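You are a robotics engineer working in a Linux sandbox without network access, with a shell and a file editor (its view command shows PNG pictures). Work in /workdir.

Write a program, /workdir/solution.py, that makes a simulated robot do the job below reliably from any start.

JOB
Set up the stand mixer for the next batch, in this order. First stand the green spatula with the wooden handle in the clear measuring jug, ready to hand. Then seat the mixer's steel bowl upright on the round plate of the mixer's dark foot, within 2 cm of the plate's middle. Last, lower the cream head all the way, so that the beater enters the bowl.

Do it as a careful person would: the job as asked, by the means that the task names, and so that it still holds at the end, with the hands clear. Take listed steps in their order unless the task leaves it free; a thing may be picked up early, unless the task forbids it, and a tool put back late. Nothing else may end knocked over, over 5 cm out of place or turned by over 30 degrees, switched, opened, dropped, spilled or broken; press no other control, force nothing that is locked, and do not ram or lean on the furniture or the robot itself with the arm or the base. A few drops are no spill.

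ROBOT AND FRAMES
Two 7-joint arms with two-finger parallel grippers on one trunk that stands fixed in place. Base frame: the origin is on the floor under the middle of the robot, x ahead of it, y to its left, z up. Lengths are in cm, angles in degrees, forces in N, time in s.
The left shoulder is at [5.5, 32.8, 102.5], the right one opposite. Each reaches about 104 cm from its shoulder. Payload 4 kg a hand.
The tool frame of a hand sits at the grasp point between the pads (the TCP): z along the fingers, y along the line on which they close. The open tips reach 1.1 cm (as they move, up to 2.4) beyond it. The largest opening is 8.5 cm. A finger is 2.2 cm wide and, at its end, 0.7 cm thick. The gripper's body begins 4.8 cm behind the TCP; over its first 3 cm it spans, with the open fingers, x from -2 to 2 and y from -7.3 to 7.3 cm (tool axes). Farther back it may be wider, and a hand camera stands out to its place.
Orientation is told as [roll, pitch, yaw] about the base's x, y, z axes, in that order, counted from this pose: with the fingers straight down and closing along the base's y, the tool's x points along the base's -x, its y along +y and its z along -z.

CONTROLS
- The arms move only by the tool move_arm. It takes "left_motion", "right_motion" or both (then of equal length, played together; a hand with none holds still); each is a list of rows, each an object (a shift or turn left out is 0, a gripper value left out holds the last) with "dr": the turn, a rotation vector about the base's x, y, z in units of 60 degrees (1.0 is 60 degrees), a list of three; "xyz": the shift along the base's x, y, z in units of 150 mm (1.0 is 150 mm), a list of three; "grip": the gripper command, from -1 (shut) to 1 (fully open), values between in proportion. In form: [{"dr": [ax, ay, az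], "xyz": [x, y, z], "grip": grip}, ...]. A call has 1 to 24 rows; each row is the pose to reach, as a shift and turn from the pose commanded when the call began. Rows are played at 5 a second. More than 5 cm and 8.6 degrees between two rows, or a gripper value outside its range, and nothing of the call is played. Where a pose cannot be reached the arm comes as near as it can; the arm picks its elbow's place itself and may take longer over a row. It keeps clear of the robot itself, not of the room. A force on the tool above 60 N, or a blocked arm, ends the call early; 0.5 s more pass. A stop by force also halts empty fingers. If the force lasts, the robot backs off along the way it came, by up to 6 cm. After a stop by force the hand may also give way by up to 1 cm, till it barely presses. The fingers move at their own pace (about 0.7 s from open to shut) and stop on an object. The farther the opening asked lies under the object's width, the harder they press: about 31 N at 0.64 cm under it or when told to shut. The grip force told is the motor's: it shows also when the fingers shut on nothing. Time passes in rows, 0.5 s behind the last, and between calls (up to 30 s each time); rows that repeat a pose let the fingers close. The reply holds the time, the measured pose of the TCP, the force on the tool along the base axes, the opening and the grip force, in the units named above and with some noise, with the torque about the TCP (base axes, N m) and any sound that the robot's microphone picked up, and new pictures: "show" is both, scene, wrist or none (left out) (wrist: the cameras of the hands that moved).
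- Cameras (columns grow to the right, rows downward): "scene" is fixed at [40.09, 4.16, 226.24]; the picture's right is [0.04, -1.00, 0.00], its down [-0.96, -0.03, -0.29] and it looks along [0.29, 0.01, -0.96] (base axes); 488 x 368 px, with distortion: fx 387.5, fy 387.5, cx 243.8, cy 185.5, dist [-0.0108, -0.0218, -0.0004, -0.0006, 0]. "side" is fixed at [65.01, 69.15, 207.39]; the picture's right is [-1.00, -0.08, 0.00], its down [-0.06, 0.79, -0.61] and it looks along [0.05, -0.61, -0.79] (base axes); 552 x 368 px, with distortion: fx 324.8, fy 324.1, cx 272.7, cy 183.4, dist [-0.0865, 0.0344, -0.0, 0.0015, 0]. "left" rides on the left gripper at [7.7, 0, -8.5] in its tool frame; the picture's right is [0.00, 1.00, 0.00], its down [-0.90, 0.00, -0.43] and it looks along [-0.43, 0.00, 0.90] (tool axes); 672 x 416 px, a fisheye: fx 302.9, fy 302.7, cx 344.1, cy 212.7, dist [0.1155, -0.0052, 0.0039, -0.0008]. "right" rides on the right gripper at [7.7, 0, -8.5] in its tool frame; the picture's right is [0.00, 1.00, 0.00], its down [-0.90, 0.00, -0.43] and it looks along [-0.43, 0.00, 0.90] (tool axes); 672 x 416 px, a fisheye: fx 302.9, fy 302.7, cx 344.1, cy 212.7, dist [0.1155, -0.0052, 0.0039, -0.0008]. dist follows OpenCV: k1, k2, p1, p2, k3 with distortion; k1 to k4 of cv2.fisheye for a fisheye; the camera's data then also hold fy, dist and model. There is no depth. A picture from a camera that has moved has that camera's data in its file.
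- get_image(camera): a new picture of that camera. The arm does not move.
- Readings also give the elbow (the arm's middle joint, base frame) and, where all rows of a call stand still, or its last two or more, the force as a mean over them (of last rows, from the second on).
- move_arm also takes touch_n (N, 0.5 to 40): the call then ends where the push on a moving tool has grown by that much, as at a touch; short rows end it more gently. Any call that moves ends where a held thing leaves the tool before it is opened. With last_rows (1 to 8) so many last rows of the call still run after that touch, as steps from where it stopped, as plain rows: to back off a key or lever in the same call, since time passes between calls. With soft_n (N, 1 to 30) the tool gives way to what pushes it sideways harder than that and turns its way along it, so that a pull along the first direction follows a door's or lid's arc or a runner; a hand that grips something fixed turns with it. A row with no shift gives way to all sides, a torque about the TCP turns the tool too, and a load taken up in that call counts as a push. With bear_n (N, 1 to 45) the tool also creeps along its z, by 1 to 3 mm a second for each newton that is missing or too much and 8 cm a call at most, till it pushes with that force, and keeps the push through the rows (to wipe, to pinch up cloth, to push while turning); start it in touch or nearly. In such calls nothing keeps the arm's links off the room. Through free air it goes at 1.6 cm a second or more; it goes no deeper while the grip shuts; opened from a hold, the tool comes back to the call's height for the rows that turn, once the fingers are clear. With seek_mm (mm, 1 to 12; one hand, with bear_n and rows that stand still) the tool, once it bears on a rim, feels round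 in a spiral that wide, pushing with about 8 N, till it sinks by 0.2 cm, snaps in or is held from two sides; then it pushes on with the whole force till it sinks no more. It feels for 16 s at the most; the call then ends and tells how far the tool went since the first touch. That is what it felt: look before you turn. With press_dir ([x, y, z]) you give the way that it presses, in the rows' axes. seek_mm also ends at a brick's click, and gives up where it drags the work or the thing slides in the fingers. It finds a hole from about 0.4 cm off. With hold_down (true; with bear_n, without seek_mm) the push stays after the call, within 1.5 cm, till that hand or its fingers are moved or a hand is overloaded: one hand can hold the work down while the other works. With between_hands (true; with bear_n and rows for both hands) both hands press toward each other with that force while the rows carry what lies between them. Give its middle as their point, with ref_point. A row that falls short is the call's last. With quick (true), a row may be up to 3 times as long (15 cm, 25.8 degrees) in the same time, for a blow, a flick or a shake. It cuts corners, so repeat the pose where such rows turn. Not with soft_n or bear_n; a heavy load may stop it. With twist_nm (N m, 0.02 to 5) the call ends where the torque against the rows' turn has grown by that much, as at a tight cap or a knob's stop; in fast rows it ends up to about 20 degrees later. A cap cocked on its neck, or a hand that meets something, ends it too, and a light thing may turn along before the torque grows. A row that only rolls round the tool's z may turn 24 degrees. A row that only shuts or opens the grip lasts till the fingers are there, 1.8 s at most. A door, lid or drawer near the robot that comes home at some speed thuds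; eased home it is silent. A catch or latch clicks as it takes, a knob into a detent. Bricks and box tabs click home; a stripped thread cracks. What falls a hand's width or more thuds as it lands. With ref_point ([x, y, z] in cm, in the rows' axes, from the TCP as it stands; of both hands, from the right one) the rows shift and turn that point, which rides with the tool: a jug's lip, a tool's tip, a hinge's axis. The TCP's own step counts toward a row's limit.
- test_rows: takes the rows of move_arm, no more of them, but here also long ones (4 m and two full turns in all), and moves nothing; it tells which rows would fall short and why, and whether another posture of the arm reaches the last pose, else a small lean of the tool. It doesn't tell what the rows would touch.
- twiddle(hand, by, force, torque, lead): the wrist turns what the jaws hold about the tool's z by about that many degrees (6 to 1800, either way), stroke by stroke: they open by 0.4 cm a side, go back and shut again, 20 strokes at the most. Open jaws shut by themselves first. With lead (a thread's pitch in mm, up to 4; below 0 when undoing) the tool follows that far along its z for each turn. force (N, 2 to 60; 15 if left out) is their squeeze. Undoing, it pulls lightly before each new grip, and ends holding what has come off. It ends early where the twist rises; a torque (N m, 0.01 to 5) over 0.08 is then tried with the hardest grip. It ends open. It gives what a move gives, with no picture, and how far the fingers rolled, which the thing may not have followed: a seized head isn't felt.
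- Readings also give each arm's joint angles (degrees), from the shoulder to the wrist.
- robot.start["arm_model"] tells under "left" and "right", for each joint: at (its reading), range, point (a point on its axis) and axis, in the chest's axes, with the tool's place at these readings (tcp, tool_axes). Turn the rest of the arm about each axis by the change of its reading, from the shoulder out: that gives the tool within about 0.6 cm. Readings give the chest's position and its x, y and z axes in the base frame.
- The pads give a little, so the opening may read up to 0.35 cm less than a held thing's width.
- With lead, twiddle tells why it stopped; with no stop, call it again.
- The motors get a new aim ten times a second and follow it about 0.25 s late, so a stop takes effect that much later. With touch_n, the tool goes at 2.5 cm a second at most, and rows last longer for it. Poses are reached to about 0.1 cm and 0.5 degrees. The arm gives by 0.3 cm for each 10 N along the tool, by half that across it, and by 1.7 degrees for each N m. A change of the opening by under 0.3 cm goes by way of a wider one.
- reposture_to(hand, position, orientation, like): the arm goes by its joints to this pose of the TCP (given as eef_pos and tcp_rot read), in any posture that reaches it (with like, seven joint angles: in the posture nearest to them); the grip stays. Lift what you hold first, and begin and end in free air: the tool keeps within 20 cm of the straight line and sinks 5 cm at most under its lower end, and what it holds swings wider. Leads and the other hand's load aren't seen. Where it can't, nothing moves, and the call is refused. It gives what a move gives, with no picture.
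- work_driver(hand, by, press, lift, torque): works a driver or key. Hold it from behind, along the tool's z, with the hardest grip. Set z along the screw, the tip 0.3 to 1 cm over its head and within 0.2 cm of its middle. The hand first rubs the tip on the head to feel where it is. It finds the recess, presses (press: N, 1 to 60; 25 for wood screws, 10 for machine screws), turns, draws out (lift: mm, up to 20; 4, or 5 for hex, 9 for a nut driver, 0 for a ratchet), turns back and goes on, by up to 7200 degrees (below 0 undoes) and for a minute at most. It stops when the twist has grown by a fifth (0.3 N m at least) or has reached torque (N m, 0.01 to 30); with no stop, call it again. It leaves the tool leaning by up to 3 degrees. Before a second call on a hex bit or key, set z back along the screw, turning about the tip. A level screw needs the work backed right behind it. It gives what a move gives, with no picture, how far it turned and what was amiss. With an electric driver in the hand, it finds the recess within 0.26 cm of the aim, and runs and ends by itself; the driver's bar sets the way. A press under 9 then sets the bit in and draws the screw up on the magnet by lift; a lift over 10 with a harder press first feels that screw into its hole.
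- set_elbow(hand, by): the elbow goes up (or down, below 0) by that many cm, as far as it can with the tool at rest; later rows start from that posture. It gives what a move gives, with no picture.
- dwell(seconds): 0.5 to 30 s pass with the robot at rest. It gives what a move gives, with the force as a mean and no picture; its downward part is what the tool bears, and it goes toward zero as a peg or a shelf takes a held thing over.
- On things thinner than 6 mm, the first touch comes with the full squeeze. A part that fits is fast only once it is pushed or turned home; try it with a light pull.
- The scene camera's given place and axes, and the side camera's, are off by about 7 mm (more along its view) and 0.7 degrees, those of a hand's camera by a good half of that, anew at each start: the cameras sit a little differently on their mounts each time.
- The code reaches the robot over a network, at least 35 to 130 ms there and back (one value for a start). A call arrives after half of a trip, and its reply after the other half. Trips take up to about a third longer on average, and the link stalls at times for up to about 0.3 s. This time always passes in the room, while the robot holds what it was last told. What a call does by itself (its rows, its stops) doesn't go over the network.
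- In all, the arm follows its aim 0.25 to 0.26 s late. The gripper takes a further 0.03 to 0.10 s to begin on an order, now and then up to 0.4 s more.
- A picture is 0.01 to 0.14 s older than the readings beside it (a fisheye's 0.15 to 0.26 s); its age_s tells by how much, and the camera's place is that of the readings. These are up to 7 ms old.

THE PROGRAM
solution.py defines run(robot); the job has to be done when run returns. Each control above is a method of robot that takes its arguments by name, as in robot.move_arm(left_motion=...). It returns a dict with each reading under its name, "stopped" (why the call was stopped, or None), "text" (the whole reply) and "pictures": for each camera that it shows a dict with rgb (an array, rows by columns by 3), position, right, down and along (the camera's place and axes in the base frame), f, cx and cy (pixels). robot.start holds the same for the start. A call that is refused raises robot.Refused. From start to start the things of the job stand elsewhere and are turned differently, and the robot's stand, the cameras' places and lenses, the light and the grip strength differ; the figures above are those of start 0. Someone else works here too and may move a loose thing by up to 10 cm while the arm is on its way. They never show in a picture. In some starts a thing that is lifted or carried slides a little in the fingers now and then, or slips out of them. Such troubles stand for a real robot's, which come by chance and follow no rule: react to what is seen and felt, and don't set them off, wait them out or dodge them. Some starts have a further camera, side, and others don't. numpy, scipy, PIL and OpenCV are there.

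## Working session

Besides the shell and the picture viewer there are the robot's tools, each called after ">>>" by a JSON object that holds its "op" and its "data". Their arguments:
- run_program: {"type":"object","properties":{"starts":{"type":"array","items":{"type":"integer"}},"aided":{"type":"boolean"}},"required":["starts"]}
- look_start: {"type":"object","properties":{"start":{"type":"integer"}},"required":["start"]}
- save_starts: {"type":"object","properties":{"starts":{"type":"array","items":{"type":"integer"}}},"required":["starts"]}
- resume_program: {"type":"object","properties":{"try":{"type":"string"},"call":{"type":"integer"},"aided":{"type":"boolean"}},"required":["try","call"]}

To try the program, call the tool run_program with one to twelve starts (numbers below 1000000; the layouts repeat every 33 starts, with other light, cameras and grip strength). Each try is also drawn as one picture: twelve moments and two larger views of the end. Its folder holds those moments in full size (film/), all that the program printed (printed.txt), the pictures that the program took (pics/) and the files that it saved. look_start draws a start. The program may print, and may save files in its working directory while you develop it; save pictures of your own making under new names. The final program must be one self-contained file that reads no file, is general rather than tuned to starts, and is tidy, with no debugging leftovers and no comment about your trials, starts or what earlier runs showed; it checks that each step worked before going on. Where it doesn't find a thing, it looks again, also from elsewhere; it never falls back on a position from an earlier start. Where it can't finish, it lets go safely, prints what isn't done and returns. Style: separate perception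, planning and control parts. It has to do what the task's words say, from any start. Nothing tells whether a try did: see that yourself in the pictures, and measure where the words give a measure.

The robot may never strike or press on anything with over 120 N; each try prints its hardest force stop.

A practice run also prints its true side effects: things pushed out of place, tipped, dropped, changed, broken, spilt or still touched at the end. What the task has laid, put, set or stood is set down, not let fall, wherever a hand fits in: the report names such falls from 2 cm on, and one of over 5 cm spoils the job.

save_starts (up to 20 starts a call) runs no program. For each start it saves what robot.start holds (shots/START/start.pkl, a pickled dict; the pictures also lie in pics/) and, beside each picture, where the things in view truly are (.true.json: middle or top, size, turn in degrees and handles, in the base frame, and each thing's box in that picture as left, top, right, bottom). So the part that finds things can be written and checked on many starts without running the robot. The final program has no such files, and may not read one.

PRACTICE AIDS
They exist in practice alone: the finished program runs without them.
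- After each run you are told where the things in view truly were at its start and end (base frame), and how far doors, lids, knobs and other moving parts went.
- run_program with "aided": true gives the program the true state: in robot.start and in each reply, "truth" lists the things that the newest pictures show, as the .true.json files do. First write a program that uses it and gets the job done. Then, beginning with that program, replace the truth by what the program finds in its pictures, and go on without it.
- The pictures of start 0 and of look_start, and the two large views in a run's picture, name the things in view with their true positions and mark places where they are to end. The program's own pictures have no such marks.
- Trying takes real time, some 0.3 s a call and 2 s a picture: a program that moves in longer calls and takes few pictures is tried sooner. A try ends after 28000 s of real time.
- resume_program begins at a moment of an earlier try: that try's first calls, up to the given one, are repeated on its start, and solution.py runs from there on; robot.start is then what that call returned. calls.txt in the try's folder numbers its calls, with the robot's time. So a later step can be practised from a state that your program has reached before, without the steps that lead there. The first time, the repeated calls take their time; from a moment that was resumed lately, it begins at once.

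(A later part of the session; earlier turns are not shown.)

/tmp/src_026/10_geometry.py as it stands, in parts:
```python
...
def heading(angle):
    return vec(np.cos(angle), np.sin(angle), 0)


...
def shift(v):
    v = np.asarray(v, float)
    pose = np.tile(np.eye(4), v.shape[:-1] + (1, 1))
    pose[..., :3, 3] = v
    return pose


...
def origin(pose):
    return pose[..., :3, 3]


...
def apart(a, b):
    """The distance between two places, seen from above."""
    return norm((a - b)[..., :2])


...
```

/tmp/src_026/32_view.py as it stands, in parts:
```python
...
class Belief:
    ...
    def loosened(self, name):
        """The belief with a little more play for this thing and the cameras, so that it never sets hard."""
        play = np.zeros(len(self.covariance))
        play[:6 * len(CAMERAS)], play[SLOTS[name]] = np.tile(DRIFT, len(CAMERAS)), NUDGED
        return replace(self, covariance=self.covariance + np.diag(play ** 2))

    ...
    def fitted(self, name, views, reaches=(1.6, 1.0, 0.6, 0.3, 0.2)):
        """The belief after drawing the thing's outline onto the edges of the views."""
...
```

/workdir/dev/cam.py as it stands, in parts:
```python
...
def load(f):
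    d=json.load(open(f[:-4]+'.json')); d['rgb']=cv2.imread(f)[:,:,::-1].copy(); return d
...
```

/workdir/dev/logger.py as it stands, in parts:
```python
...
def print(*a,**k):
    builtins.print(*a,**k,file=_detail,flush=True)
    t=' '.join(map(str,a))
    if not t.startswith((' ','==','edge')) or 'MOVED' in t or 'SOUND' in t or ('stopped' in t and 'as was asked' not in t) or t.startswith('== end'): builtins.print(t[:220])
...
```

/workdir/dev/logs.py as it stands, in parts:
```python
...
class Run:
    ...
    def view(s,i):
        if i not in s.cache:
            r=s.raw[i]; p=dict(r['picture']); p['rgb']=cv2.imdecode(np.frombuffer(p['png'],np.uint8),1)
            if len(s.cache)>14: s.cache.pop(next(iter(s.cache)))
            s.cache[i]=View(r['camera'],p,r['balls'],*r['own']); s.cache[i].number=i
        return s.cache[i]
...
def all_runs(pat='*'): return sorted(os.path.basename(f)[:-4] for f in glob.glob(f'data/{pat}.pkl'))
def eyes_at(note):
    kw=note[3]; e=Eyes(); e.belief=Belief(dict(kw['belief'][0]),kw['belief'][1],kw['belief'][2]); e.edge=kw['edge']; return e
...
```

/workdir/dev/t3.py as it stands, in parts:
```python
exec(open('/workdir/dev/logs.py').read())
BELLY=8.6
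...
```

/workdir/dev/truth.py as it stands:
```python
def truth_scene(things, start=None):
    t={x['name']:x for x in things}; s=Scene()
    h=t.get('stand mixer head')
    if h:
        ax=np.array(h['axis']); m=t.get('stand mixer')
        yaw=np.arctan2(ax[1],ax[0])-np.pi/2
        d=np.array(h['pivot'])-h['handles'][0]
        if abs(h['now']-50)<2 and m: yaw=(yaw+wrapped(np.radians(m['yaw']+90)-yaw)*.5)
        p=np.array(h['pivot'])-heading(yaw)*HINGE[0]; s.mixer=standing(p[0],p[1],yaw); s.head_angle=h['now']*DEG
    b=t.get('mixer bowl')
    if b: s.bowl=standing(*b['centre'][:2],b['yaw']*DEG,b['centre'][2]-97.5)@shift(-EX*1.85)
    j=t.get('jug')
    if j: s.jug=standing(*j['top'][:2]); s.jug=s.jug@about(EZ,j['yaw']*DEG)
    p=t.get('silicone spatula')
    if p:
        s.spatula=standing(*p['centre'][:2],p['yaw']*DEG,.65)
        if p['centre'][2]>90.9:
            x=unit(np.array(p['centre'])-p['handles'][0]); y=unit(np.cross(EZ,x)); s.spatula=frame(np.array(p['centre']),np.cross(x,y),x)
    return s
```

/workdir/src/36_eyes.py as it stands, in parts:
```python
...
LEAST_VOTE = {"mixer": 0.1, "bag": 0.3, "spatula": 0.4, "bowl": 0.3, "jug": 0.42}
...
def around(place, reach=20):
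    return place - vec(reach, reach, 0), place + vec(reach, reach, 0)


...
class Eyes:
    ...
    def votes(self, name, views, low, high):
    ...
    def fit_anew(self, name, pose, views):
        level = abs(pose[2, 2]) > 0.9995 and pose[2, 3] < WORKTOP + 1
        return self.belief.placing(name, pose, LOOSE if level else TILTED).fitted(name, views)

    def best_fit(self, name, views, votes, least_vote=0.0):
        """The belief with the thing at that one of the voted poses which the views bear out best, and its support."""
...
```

```bash
cd /workdir; cat src/32_view.py; cat src/34_search.py
```

```text
# ======================================================================================
# Perception: pictures
# ======================================================================================

def sample(image, pixels):
    """The image's values at a two-dimensional array of pixel places."""
    pixels = pixels.astype(np.float32)
    return cv2.remap(image, pixels[..., 0], pixels[..., 1], cv2.INTER_LINEAR, borderMode=cv2.BORDER_REPLICATE)


class View:
    """One picture, with its camera's data and a mask of the pixels that the robot doesn't hide."""

    def __init__(self, camera, picture, arm_balls, opening=None):
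        self.camera, self.picture = camera, picture
        self.nominal = frame(np.array(picture["position"]), np.array(picture["along"]), np.array(picture["right"]))
        rgb = np.asarray(picture["rgb"], np.float32)
        red, green, blue = np.moveaxis(np.log(cv2.GaussianBlur(rgb, (0, 0), 0.9) + 12), -1, 0)
        over_red, over_blue = green - red, green - blue
        over_red, over_blue = over_red - np.median(over_red), over_blue - np.median(over_blue)
        self.light = np.log(cv2.GaussianBlur(rgb.mean(-1), (0, 0), 0.6) + 12)
        self.green = np.clip(np.minimum(over_red, over_blue), 0, 0.35)
        self.brown = np.clip(np.minimum(-1.5 * over_red, over_blue), 0, 0.4)
        self.yellow = np.clip(over_blue - over_red / 2, -0.2, 0.3)
        self.gaudy = (np.maximum(np.abs(over_red), np.abs(over_blue)) > 0.35).astype(np.float32)
        self.free = self.unhidden(arm_balls, opening)

    def project(self, local):
        """Pixels for points in the camera's frame."""
        data = self.picture
        k, (x, y, z) = data["dist"], np.moveaxis(local, -1, 0)
        if data["model"] == "fisheye":
            r = np.hypot(x, y) + 1e-9
            t = np.minimum(np.arctan2(r, z), 1.5)
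            scale = t * np.polyval([k[3], k[2], k[1], k[0], 1], t * t) / r
            x, y = x * scale, y * scale
        else:
            x, y = x / np.maximum(z, 1), y / np.maximum(z, 1)
            r2 = np.minimum(x * x + y * y, 1.6)
            scale = np.polyval([k[4], k[1], k[0], 1], r2)
            x, y = (x * scale + 2 * k[2] * x * y + k[3] * (r2 + 2 * x * x),
                    y * scale + 2 * k[3] * x * y + k[2] * (r2 + 2 * y * y))
        return np.stack([data["f"] * x + data["cx"], data["fy"] * y + data["cy"]], -1)

    def unhidden(self, arm_balls, opening):
        hidden = np.zeros(self.light.shape, np.uint8)
        pieces = [carry(inv(self.nominal), rounded([ball[:3]], ball[3])) for ball in arm_balls]
        pieces = [piece for piece in pieces if piece[:, 2].min() > 1]
        if opening is not None:
            to_camera = inv(shift(LENS) @ about(EY, -LENS_TILT) @ about(EZ, np.pi / 2))
            pieces += [carry(to_camera, np.vstack([piece, (piece + np.roll(piece, 2, 0)) / 2]))
                       for piece in finger_pieces(opening)]
        for piece in pieces:
            cv2.fillConvexPoly(hidden, cv2.convexHull(self.project(piece).clip(-3000, 3000).astype(np.int32)), 1)
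        hidden = cv2.dilate(hidden, np.ones((3, 3) if opening is None else (17, 17), np.uint8))
        if opening is not None:
            column, row = np.meshgrid(*map(np.arange, hidden.shape[::-1]))
            hidden[np.hypot(column - self.picture["cx"], row - self.picture["cy"]) > 1.2 * self.picture["f"]] = 1
        return np.pad(1.0 - hidden[2:-2, 2:-2], 2).astype(np.float32)

    @cached_property
    def dark(self):
        """From -1 to 1: how much each pixel looks like the mixer's dark parts."""
        return np.clip((np.median(self.light[self.free > 0]) - 0.42 - self.light) / 0.2, -1, 1)

    def strength(self, look, pixels):
        """How much each step along each row of pixels, from inside to outside, looks like that edge."""
        def rise(image):
            profile = sample(image, pixels)
            return np.roll(profile, -1, 1) - np.roll(profile, 1, 1)

        def crest():
            profile = sample(self.light, pixels)
            return 2 * profile - np.roll(profile, -2, 1) - np.roll(profile, 2, 1)
        contrast = {
            "dark": lambda: rise(self.light) / 0.15,
            "bright": lambda: -rise(self.light) / 0.15,
            "step": lambda: np.abs(rise(self.light)) / 0.08,
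            "cream": lambda: np.hypot(rise(self.light), 3 * rise(self.yellow)) / 0.12,
            "green": lambda: -rise(self.green) / 0.08,
            "brown": lambda: -rise(self.brown) / 0.08,
            "line": lambda: np.hypot(rise(self.light), crest()) / 0.1,
            "thread": lambda: np.abs(crest()) / 0.08,
            "faint": lambda: np.hypot(rise(self.light), 0.7 * crest()) / 0.04,
        }[look]()
        return np.maximum(contrast, 0)


@dataclass
class Edges:
    """Points of a thing's outline in one view, and the edges found across the outline there."""
    camera: str
    slopes: np.ndarray      # pixels that a point goes outward, by the thing's pose and the camera's
    offsets: np.ndarray     # pixels from each point to its edge
    weights: np.ndarray
    scale: np.ndarray       # pixels in a centimetre
    support: np.ndarray     # how much more of an edge there is at each point than beside it
    part: np.ndarray
    points: np.ndarray


def outline(view, eye, pose, model, blockers):
    """The thing's visible outline: points and directions in its own frame, and their pieces' numbers."""
    local_eye, found = carry(inv(pose), origin(eye)), []
    spacing = max(0.4, 3 * norm(local_eye) / view.picture["f"])
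    for number, piece in enumerate(model):
        curve = piece.curve(local_eye)
        if len(curve) < 2:
            continue
        run = np.r_[0, np.cumsum(norm(np.diff(curve, axis=0)))]
        at = np.arange(spacing / 2, run[-1], spacing)
        index = np.searchsorted(run, at) - 1
        along = unit(curve[index + 1] - curve[index])
        points = curve[index] + along * (at - run[index])[:, None]
        seen = np.ones(len(points), bool)
        if piece.window:
            seen = piece.window.lets_see(local_eye, points)
        others = [] if piece.window else [(pose, other) for other in model if other is not piece]
        for place, other in others + blockers:
            if not other.clear:
                seen &= ~other.blocks(carry(inv(place), origin(eye)), carry(inv(place) @ pose, points))
        found.append(np.c_[points, along, np.full(len(points), number)][seen])
    found = np.vstack(found + [np.empty((0, 7))])
    return found[:, :3], found[:, 3:6], found[:, 6].astype(int)


def find_edges(view, eye, pose, model, blockers, reach):
    """Look for the thing's edges within about `reach` cm of where this pose puts them."""
    points, along, part = outline(view, eye, pose, model, blockers)
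    relative = inv(eye) @ pose
    local = carry(relative, points)
    pixels = view.project(local)
    seen = (sample(view.free, pixels[None])[0] > 0.5) & (local[:, 2] > 2) if len(points) else np.zeros(0, bool)
    if seen.sum() < 6:
        return None
    points, along, part, local, pixels = (values[seen] for values in (points, along, part, local, pixels))
    jacobian = np.stack([view.project(local + 0.01 * axis) - pixels for axis in np.eye(3)], -1) / 0.01
    tangent = unit((jacobian @ (along @ relative[:3, :3].T)[..., None])[..., 0])
    normal = tangent[:, ::-1] * [-1, 1]
    outward = (normal[:, None] @ jacobian)[:, 0]
    own = outward @ relative[:3, :3]
    slopes = np.c_[own, np.cross(points, own), -outward, -np.cross(local, outward)]

    scale = view.picture["f"] / norm(local)
    width = np.maximum(reach * scale, 1.5)
    steps = np.arange(-int(2 * width.max()) - 9, int(2 * width.max()) + 10)
    rows = pixels[:, None] + steps[:, None] * normal[:, None]
    strength = np.zeros(rows.shape[:2])
    for number in np.unique(part):
        here = part == number
        strength[here] = np.mean([view.strength(model[number].look, rows[here] + aside * tangent[here, None])
                                  for aside in (-1, 0, 1)], 0)
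    strength[:, :2] = strength[:, -2:] = 0
    strength *= sample(view.free, rows)
    before, after = np.roll(strength, 1, 1), np.roll(strength, -1, 1)
    peaks = np.where((strength >= before) & (strength > after), strength ** 2 / (1 + strength ** 2), 0)
    best = (peaks * np.exp(-0.5 * (steps / width[:, None]) ** 2)).argmax(1)
    at = np.arange(len(best)), best
    offsets = steps[best] + 0.5 * (after - before)[at] / (2 * strength - before - after + 1e-6)[at]

    near = np.maximum(1.3, 0.15 * scale)[:, None]
    on, *beside = ((peaks * np.exp(-0.5 * ((steps - centre * near) / near) ** 2)).max(1) for centre in (0, -4, 4))
    return Edges(view.camera, slopes, offsets.clip(steps[0], steps[-1]), peaks[at], scale,
                 on - np.mean(beside, 0), part, points)


# ======================================================================================
# Perception: what is believed
# ======================================================================================

CAMERAS = ("scene", "side") + HANDS
SLOTS = {name: slice(6 * i, 6 * i + 6) for i, name in enumerate(CAMERAS + tuple(MODELS))}
LOOSE = np.array([4, 4, 0.1, 0.2 * DEG, 0.2 * DEG, 15 * DEG])
NUDGED = np.array([0.15, 0.15, 0, 0, 0, 0.2 * DEG])
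DRIFT = np.array([0.03] * 3 + [0.03 * DEG] * 3)


@dataclass
class Belief:
    """The poses of the things and the errors of the cameras' mounts, with their joint covariance."""
    poses: dict
    covariance: np.ndarray
    head_angle: float = HEAD_RAISED
    surprise: float = 0.0       # by how many standard deviations the latest fit has changed it

    @classmethod
    def initial(cls):
        fixed, riding = [0.6, 0.6, 1.4] + [0.6 * DEG] * 3, [0.35, 0.35, 0.8] + [0.4 * DEG] * 3
        spreads = np.concatenate([fixed, fixed, riding, riding] + [LOOSE] * len(MODELS))
        return cls({camera: np.eye(4) for camera in CAMERAS}, np.diag(spreads ** 2))

    def eye(self, view):
        return view.nominal @ self.poses[view.camera]

    def model(self, name):
        return mixer_model(self.head_angle) if name == "mixer" else MODELS.get(name, [])

    def placing(self, name, pose, spread=LOOSE, pivot=None):
        """The belief with this thing put anew, loose by `spread` in its own frame or the pivot's."""
        lever = np.eye(4) if pivot is None else inv(pose) @ pivot
        turn = lever[:3, :3]
        mapping = np.block([[turn, np.cross(origin(lever), turn.T).T], [np.zeros((3, 3)), turn]])
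        covariance, slot = self.covariance.copy(), SLOTS[name]
        covariance[slot], covariance[:, slot] = 0, 0
        covariance[slot, slot] = mapping @ np.diag(np.square(spread)) @ mapping.T
        return replace(self, poses={**self.poses, name: pose}, covariance=covariance)

    def loosened(self, name):
        """The belief with a little more play for this thing and the cameras, so that it never sets hard."""
        play = np.zeros(len(self.covariance))
        play[:6 * len(CAMERAS)], play[SLOTS[name]] = np.tile(DRIFT, len(CAMERAS)), NUDGED
        return replace(self, covariance=self.covariance + np.diag(play ** 2))

    def without(self, name):
        return replace(self, poses={key: pose for key, pose in self.poses.items() if key != name})

    def blockers(self, name):
        return [(pose, piece) for other, pose in self.poses.items() if other != name
                for piece in self.model(other) if not piece.clear]

    def sees(self, name, view, points):
        """The pixels of these points of the named thing, and whether each is in plain view."""
        eye = self.eye(view)
        local = (points - origin(eye)) @ eye[:3, :3]
        pixels = view.project(local)
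        seen = (sample(view.free, pixels) > 0.5) & (local[..., 2] > 2)
        for pose, piece in self.blockers(name):
            seen[seen] = ~piece.blocks(carry(inv(pose), origin(eye)), carry(inv(pose), points[seen]))
        return pixels, seen

    def edges(self, name, views, reach):
        found = [find_edges(view, self.eye(view), self.poses[name], self.model(name), self.blockers(name), reach)
                 for view in views]
        return [edges for edges in found if edges]

    def support(self, name, views, first_piece=0):
        """From about 0 to 1: how well the views' edges bear out the thing's outline. Near views count most."""
        total, weights = 0, 1
        for edges in self.edges(name, views, 0.2):
            counted = edges.support[edges.part >= first_piece]
            weight = np.median(edges.scale).clip(1, 8) / max(len(counted), 60)
            total, weights = total + weight * counted.sum(), weights + weight * len(counted)
        return total / weights

    def fitted(self, name, views, reaches=(1.6, 1.0, 0.6, 0.3, 0.2)):
        """The belief after drawing the thing's outline onto the edges of the views."""
        prior, state, now = inv(self.covariance), np.zeros(len(self.covariance)), self
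        for reach in reaches:
            rows, offsets, weights, scales = [np.empty((0, len(state)))], [[]], [[]], [[]]
            for edges in now.edges(name, views, reach):
                row = np.zeros((len(edges.slopes), len(state)))
                row[:, SLOTS[name]], row[:, SLOTS[edges.camera]] = edges.slopes[:, :6], edges.slopes[:, 6:]
                error = np.hypot(0.6, (0.05 + 0.25 * reach) * edges.scale)
                rows.append(row)
                offsets.append(edges.offsets)
                weights.append(edges.weights * min(1, 40 / len(row)) / error ** 2)
                scales.append(np.maximum(0.5 * reach * edges.scale, 1))
            rows, offsets, weights, scales = map(np.concatenate, (rows, offsets, weights, scales))
            step = np.zeros_like(state)
            for widening in (3, 1.5, 1):
                robust = weights / (1 + ((offsets - rows @ step) / (scales * widening)) ** 2)
                information = prior + rows.T @ (rows * robust[:, None])
                step = np.linalg.solve(information, rows.T @ (robust * offsets) - prior @ state)
            state = state + step
            poses = {key: pose @ shift(state[SLOTS[key]][:3]) @ spin(state[SLOTS[key]][3:])
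                     for key, pose in self.poses.items()}
            now = Belief(poses, inv(information), self.head_angle, np.sqrt(state @ prior @ state))
        return now


# ======================================================================================
# Perception: searching
# ======================================================================================

@dataclass
class Patch:
    """A rectangle of places on the worktop, on which pictures are laid out flat."""
    low: np.ndarray
    high: np.ndarray
    step: float
    border: float       # the maps reach this much farther than the places

    def places(self, height=0.0, padded=False):
        pad = self.pad if padded else 0
        x, y = (low + self.step * np.arange(-pad, int((high - low) / self.step) + pad)
                for low, high in zip(self.low[:2], self.high[:2]))
        return vec(x[:, None], y, WORKTOP + height)

    @property
    def pad(self):
        return int(self.border / self.step) + 1

    def flatten(self, belief, name, view, image, height):
        """The image as it lies at this height, and where that level is in plain view."""
        eye, places = belief.eye(view), self.places(height, padded=True)
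        stride = max(1, int(1.3 / self.step))
        seen = np.kron(belief.sees(name, view, places[::stride, ::stride])[1], np.ones((stride, stride), np.float32))
        return sample(image, view.project((places - origin(eye)) @ eye[:3, :3])), seen[:len(places), :places.shape[1]]

    def blend(self, belief, name, views, colour, height, unseen):
        """The mean of the views' colour maps at this height, with a value for what none of them sees."""
        flats = [self.flatten(belief, name, view, colour(view), height) for view in views]
        count = sum(seen for _, seen in flats)
        return np.where(count, sum(flat * seen for flat, seen in flats) / np.maximum(count, 1), unseen)

    def offset(self, padded, point):
        """For each place, the map's value at that offset from it."""
        i, j = self.pad + np.round(point[:2] / self.step).astype(int)
        return padded[i:len(padded) + i - 2 * self.pad, j:padded.shape[1] + j - 2 * self.pad]

    def peaks(self, score, count, radius=3.0):
        """Indices of the best scores above zero, no two of them within `radius`."""
        score, reach, found = score.copy(), int(radius / self.step), []
        while len(found) < count and score.max() > 0:
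            i, j = np.unravel_index(score.argmax(), score.shape)
            score[max(i - reach, 0):i + reach + 1, max(j - reach, 0):j + reach + 1] = 0
            found.append((i, j))
        return found


def frame_points(low, high, height, spacing=4.0):
    """Points along the sides of a level rectangle."""
    corners = np.array([low, (high[0], low[1]), high, (low[0], high[1]), low], float)
    points = np.vstack([np.linspace(a, b, max(int(norm(b - a) / spacing), 1), endpoint=False)
                        for a, b in zip(corners, corners[1:])])
    return vec(*points.T, height)


def greenness(view):
    return np.clip(view.green / 0.1 - 1, -1, 1)


def brownness(view):
    return np.clip(view.brown / 0.12 - 1, -1, 1)


def darkness(view):
    return view.dark


# Points of a thing, the colour that they should have (or lack, with a weight below 0), and a weight.
PATTERNS = {
    "mixer": [(frame_points((-8.5, -10), (21, 10), 3), darkness, 1.0),
              (frame_points((-13.5, -15), (27, 15), 1), darkness, -1.0),
              (frame_points((-2, -2), (2, 2), 3), darkness, -0.15),
              (frame_points((15, -2), (19, 2), 14), darkness, 0.2),
              (frame_points((15, -3), (21, 3), 33), darkness, -0.3),
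              (frame_points((7, -3), (13, 3), 43), darkness, -0.3)],
    "bag": [(frame_points((-5.5, -11.5), (5.5, 11.5), height), brownness, 0.5) for height in (2, 28)]
           + [(frame_points((-10, -16), (10, 16), height), brownness, -0.15) for height in (2, 28)],
}


def pattern_votes(belief, name, views, low, high, count):
    """Poses at which the views show the thing's pattern of colours, the best first, with their scores."""
    patch = Patch(low, high, 1.25, 32)
    maps = {level: patch.blend(belief, name, views, *level, -0.2)
            for level in {(colour, points[0, 2]) for points, colour, _ in PATTERNS[name]}}
    yaws = np.arange(0, 360, 6) * DEG
    scores = np.array([sum(weight / len(points) * sum(patch.offset(maps[colour, points[0, 2]], point)
                                                      for point in carry(about(EZ, yaw), points))
                           for points, colour, weight in PATTERNS[name]) for yaw in yaws])
    scores /= sum(abs(weight) for _, _, weight in PATTERNS[name])
    places, score = patch.places(), scores.max(0)
    score[norm(places[..., :2]) < 38] = 0
    return [(shift(places[at]) @ about(EZ, yaws[scores[(slice(None), *at)].argmax()]), score[at])
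            for at in patch.peaks(score, count)]


BLADE_MIDDLE = EX * 9
SPATULA_PATTERN = [(frame_points((6, -1.5), (12, 1.5), 0, 2), greenness, 1.0),
                   (frame_points((1, -4.5), (15.5, 4.5), 0, 5), greenness, -0.5),
                   (vec(np.arange(-12, 2.5, 2), 0, 0), brownness, 0.8),
                   (frame_points((-15.5, -2.8), (1, 2.8), 0, 5), brownness, -0.3)]


def spatula_match(belief, views, poses):
    """From -1 to 1 for each pose: how well the views show the spatula's colours there."""
    total = 0
    for points, colour, weight in SPATULA_PATTERN:
        sights = [belief.sees("spatula", view, carry(poses, points)) for view in views]
        shown = sum(sample(colour(view), pixels) * seen for view, (pixels, seen) in zip(views, sights))
        total = total + weight * (shown / (sum(seen for _, seen in sights) + 0.3)).mean(1)
    return total / sum(abs(weight) for _, _, weight in SPATULA_PATTERN)


def spatula_votes(belief, name, views, low, high, count):
    """Poses of the spatula, lying or leaning, with its blade at the greenest spots; the best first."""
    patch, heights = Patch(low, high, 1.3, 0), [SPATULA_MID] + ([2.5, 4.5, 7, 10] if len(views) > 1 else [])
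    green = []
    for height in heights:
        flats = [patch.flatten(belief, name, view, greenness(view), height) for view in views]
        mean = sum((flat + 0.7) * seen for flat, seen in flats) / (sum(seen for _, seen in flats) + 1)
        green.append(ndimage.uniform_filter(mean, 3))
    green, votes = np.array(green), []
    for at in patch.peaks(green.max(0), count + 2, 5):
        place = patch.places(heights[green[(slice(None), *at)].argmax()], padded=True)[at]
        x, y, yaw = grid(*[np.arange(-2, 2.1, 1)] * 2, np.arange(0, 360, 6) * DEG)
        flat = standing(place[0] + x, place[1] + y, yaw, SPATULA_MID) @ shift(-BLADE_MIDDLE)
        yaw, dip, move = grid(np.arange(0, 360, 8) * DEG, np.radians([-10, 0, 10, 22, 35, 48, 60, 70]), np.arange(7))
        moves = np.r_[np.zeros((1, 3)), np.eye(3), -np.eye(3)] * 1.3
        free = shift(place + moves[move]) @ about(EZ, yaw) @ about(EY, dip) @ shift(-BLADE_MIDDLE)
        free = free[carry(free, np.outer([-1, 1], SPATULA_TIP))[..., 2].min(1) > WORKTOP - 1]
        for poses, handicap in ((flat, 0), (free, 0.05))[:len(heights)]:
            match = spatula_match(belief, views, poses) - handicap
            votes.append((poses[match.argmax()], match.max()))
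    if "jug" in belief.poses:
        poses = spatula_stances(origin(belief.poses["jug"]))
        match = spatula_match(belief, views, poses)
        votes.append((poses[match.argmax()], match.max()))
    return sorted(votes, key=lambda vote: -vote[1])[:count]


def spatula_stances(jug):
    """The ways in which the spatula can stand in the jug: its tip on the floor, its handle against the rim."""
    side, aside, back, twist = grid(np.arange(0, 360, 10) * DEG, [-2, 0, 2], [0, 1.5, 3], np.radians([0, 60, 120]))
    tip = jug + EZ * JUG_FLOOR - heading(side) * back[:, None] + heading(side + np.pi / 2) * aside[:, None]
    rim = jug + EZ * JUG_HEIGHT + heading(side) * (JUG_RADIUS - 0.7)
    return frame(tip, tip - rim, heading(side + twist)) @ about(EY, -np.pi / 2) @ shift(-SPATULA_TIP)


TAKEN = [("bowl", EX * 0, 13), ("mixer", EX * 0, 14), ("mixer", EX * 14, 14), ("bag", -EY * 7, 10), ("bag", EY * 7, 10)]


def crossings(image, spread, edges=0.7):
    """For twelve directions, from -1 to 1: how clearly a line or an edge lies across it at each pixel."""
    dx, dy, dxx, dxy, dyy = (ndimage.gaussian_filter(image, 1.0, order)
                             for order in ((1, 0), (0, 1), (2, 0), (1, 1), (0, 2)))
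    energy = edges * (dx * dx + dy * dy) + dxx * dxx + dyy * dyy
    power = np.array([edges * (c * dx + s * dy) ** 2 + (c * c * dxx + 2 * c * s * dxy + s * s * dyy) ** 2
                      for c, s, _ in heading(np.arange(12) * 15 * DEG)], np.float32)
    clear = power / (power + 0.5 * cv2.GaussianBlur(energy, (0, 0), spread) + 0.006 ** 2)
    return clear - np.roll(clear, 6, 0)


def ring_map(patch, belief, name, view, ring):
    """For each place, how clearly the view shows this ring of a thing that stands there."""
    blur = 0.4 * patch.step * view.picture["f"] / norm(origin(view.nominal) - (patch.low + patch.high) / 2)
    flat, seen = patch.flatten(belief, name, view, cv2.GaussianBlur(view.light, (0, 0), max(blur, 0.1)), ring.height)
    lines = crossings(flat, 1.5 / patch.step, 0 if ring.look == "thread" else 0.7) * seen
    return sum(patch.offset(lines[(step + 1) // 2 % 12], heading(step * 7.5 * DEG) * ring.radius)
               for step in range(48)) / 48


def ring_votes(belief, name, views, low, high, count, height=0.0):
    """Poses at which the views show the rings of the bowl or the jug, the best first, with their scores."""
    patch = Patch(low, high, 0.3 if name == "jug" else 0.5, 11)
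    rings = [replace(piece, height=piece.height + height) for piece in MODELS[name] if isinstance(piece, Ring)]
    places, score = patch.places(height), 0
    for view in views:
        first, second = (ring_map(patch, belief, name, view, ring) for ring in rings)
        here = ndimage.maximum_filter(first + 0.7 * ndimage.maximum_filter(second, 3), 3)
        score = score + np.maximum(here, 0) ** 2
    score = np.sqrt(score) * (norm(places[..., :2]) > 38)
    if name == "jug":
        # The worktop shows through the clear jug, so nothing gaudy can be where it stands.
        gaudy = patch.blend(belief, name, views, lambda view: view.gaudy, 1.5, 0)
        score *= np.clip(1.2 - 3 * patch.offset(ndimage.uniform_filter(gaudy, int(10 / patch.step)), EX * 0), 0.2, 1)
    for other, middle, radius in TAKEN * (not height):
        if other != name and other in belief.poses:
            score[apart(places, carry(belief.poses[other], middle)) < radius] = 0
    return [(shift(places[at]), score[at]) for at in patch.peaks(score, count)]


def propped_votes(belief, views, middle, count):
    """Poses around this place at which the views show the rim of a tipped bowl, the best first."""
    x, y, way = grid(*[np.arange(-27, 28, 1.5)] * 2, np.arange(0, 360, 15) * DEG)
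    poses = standing(middle[0] + x, middle[1] + y, way, 0.6) @ shift(BELLY) @ about(EY, PROPPED) @ shift(-BELLY)
    rims, score = carry(poses, circle(BOWL_RADIUS, BOWL_HEIGHT, 32)), 0
    for view in views:
        eye = belief.eye(view)
        pixels, scale = view.project(carry(inv(eye), rims)), view.picture["f"] / norm(origin(eye) - middle)
        slack, wide = (np.array([1, 1, 1]) + np.array([0, 2, 2]) * int(reach * scale) for reach in (0.75, 4))
        lines = ndimage.maximum_filter(crossings(view.light, 1.5 * scale) * view.free, slack)
        lines = (lines - ndimage.uniform_filter(lines, wide)) * view.free
        sector = np.round(-bearing(np.gradient(pixels, axis=1)) / (15 * DEG)).astype(int) % 12
        column, row = np.moveaxis(pixels.round().clip(0, np.array(view.free.shape[::-1]) - 1).astype(int), -1, 0)
        score = score + lines[sector, row, column].mean(1)
    votes = []
    for _ in range(count):
        votes.append((poses[score.argmax()], score.max()))
        score[norm(rims.mean(1) - rims[score.argmax()].mean(0)) < 4] = 0
    return votes


TURNS = np.arange(-180, 180, 2) * DEG
BOWL_HANDLE = ndimage.zoom(vec([10.8, 11.8, 12.7, 13.2, 13.3, 13.3, 13.1, 12.4, 11.4, 10.4], 0,
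                               [12.9, 12.9, 12.4, 11.4, 10.3, 9.2, 8.0, 7.1, 6.9, 6.9]), (2.4, 1), order=1)


def bar_evidence(belief, view, curve):
    """For each further turn of the bowl, how clearly the view shows a thin bar along this curve on it."""
    bowl, local = belief.poses["bowl"], carry(about(EZ, TURNS), curve)
    eye = carry(inv(bowl), origin(belief.eye(view)))
    scale = view.picture["f"] / norm(eye - EZ * 10)
    pixels, seen = belief.sees("bowl", view, carry(bowl, local))
    seen[seen] = ~MODELS["bowl"][-1].blocks(eye, local[seen] - 0.8 * heading(bearing(local[seen])))
    along = np.gradient(pixels, axis=1)
    across = unit(along)[..., ::-1] * [-1, 1]
    slopes = np.stack([ndimage.gaussian_filter(view.light, 0.7, order) for order in ((0, 1), (1, 0))], -1)
    texture = cv2.GaussianBlur((slopes ** 2).sum(-1), (0, 0), max(3, 1.5 * scale)) + 0.004 ** 2

    def edge(aside):
        at = pixels + across * np.copysign(max(1, abs(aside) * scale), aside)
        over, beside = ((sample(slopes, at) * way).sum(-1) ** 2 for way in (across, unit(along)))
        return (over - beside) / (over + beside + sample(texture, at))
    sides = np.mean([np.maximum(edge(0.3 * side), edge(0.5 * side)) for side in (-1, 1)], 0)
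    return ((sides - 0.1) * seen * norm(along)).sum(1) / np.sqrt(scale) / 10


def handle_votes(belief, views):
    """For each further turn of the bowl, the views' votes for its handle: a bar that doesn't run on outward."""
    beyond = BOWL_HANDLE[:12] + EX * 4
    return sum(ndimage.maximum_filter1d(bar_evidence(belief, view, BOWL_HANDLE)
                                        - bar_evidence(belief, view, beyond).clip(0), 3, mode="wrap") for view in views)


def front_edge(belief, views):
    """The worktop's front edge: the clearest long line that has the things behind it."""
    things = np.array([origin(belief.poses[name]) for name in ("mixer", "bowl", "jug") if name in belief.poses])
    middle = things[0]
    patch = Patch(middle - 90, middle + 90, 0.6, 0)
    flats = [patch.flatten(belief, "", view, view.light, 0) for view in views]
    slopes = [(*(ndimage.gaussian_filter(flat, 1.2, order) for order in ((1, 0), (0, 1))), seen)
              for flat, seen in flats]
    corner, best = patch.places(padded=True)[0, 0], (-np.inf, None)
    for yaw in bearing(middle) + np.arange(-60, 61, 1.5) * DEG:
        across, along = heading(yaw), heading(yaw + np.pi / 2)
        depths = np.arange(36, max((things @ across).min() - 4, 37), 0.6)
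        line = depths[:, None, None] * across + (middle @ along + np.arange(-55, 56, 2))[:, None] * along
        cells = (line - corner)[..., 1::-1] / patch.step
        score = 0
        for dx, dy, seen in slopes:
            step, cross = (sample((dx * v[0] + dy * v[1]).astype(np.float32), cells) for v in (across, along))
            clear = (np.tanh(np.abs(step) / 0.03) - np.tanh(np.abs(cross) / 0.03)) * sample(seen, cells)
            score = score + ndimage.maximum_filter1d(clear.mean(1), 3)
        if score.max() > best[0]:
            best = score.max(), standing(*(across * depths[score.argmax()])[:2], yaw)
    return best[1]
```

```bash
cd /workdir; cat dev/lib.py | head -30; cat > dev/j9.py <<'E'
import sys; __name__='x'
exec(open('/workdir/dev/logs.py').read())
part=int(sys.argv[1]); rng=np.random.default_rng(part); out=[]
for run in all_runs('02[0-6]*')[part::2]:
    r=Run(run)
    for note in r.notes:
        if note[0]!='stays jug': continue
        views=[r.view(j) for j in note[1]]
        for d in (0,rng.uniform(3,6),rng.uniform(6,10)):
            e=eyes_at(note); b=e.belief
            e.belief=replace(b,poses={**b.poses,'jug':shift(heading(rng.uniform(0,6.28))*d)@b.poses['jug']})
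            place=origin(e.belief.poses['jug'])
            fit,support=e.best_fit('jug',views,e.votes('jug',views,*around(place)),LEAST_VOTE['jug'])
            kept=e.belief.loosened('jug').fitted('jug',views)
            if kept.surprise>5: kept=e.fit_anew('jug',kept.poses['jug'],views)
            out.append((run,note[1][0],d,kept.support('jug',views),apart(origin(kept.poses['jug']),place),support,apart(origin(fit.poses['jug']),place)))
pickle.dump(out,open(f'/tmp/j9_{part}.pkl','wb'))
E
export OMP_NUM_THREADS=1; (python3 dev/j9.py 0 & python3 dev/j9.py 1; wait); python3 - <<'E'
import pickle,numpy as np
o=sum((pickle.load(open(f'/tmp/j9_{p}.pkl','rb')) for p in (0,1)),[])
A=np.array([x[2:] for x in o]); true=A[:,0]==0
print(true.sum(), 'kept support true pct',np.percentile(A[true,1],[0,2,5,10,50]).round(2),'moved',np.percentile(A[~true&(A[:,2]<2),1],[50,90,95,99,100]).round(2))
for f in (0.8,0.7,0.6,0.5,0.4,0):
  for th in (0.084,0.1,0.12):
    keep=A[:,1]>f*A[:,3]; s=np.where(keep,A[:,1],A[:,3]); dist=np.where(keep,A[:,2],A[:,4]); ok=(s>th)&(dist<2)
    print(f,th,'false reject',(~ok[true]).sum(),'false accept',ok[~true].sum(),'of',(~true).sum())
for x in o:
    if x[2]==0 and (x[3]<0.8*x[5] or x[3]<.1): print(x[0],x[1],np.round(x[2:],2))
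E
```

```text
import glob,pickle,json,time,sys,os
os.chdir('/workdir')
for f in sorted(glob.glob('src/*.py'))+['dev/truth.py']:
    exec(compile(open(f).read(),f,'exec'))
def start_of(s): return pickle.load(open(f'shots/{s}/start.pkl','rb'))
def things_of(s):
    out={}
    for f in glob.glob(f'shots/{s}/pics/*.true.json'):
        for t in json.load(open(f))['things']: out[t['name']]=t
    return list(out.values())
np.set_printoptions(precision=2,suppress=True,linewidth=160)
63 kept support true pct [0.12 0.15 0.16 0.16 0.21] moved [0.04 0.09 0.12 0.13 0.13]
0.8 0.084 false reject 2 false accept 6 of 126
0.8 0.1 false reject 2 false accept 5 of 126
0.8 0.12 false reject 2 false accept 4 of 126
0.7 0.084 false reject 1 false accept 7 of 126
0.7 0.1 false reject 1 false accept 5 of 126
0.7 0.12 false reject 1 false accept 4 of 126
0.6 0.084 false reject 0 false accept 11 of 126
0.6 0.1 false reject 0 false accept 8 of 126
0.6 0.12 false reject 0 false accept 6 of 126
0.5 0.084 false reject 0 false accept 13 of 126
0.5 0.1 false reject 0 false accept 10 of 126
0.5 0.12 false reject 0 false accept 6 of 126
0.4 0.084 false reject 0 false accept 15 of 126
0.4 0.1 false reject 0 false accept 11 of 126
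0.4 0.12 false reject 0 false accept 6 of 126
0 0.084 false reject 0 false accept 16 of 126
0 0.1 false reject 0 false accept 11 of 126
0 0.12 false reject 0 false accept 6 of 126
026_start73 28 [ 0.    0.16  0.09  0.21 20.05]
026_start82 51 [ 0.    0.12  0.11  0.19 12.24]
```

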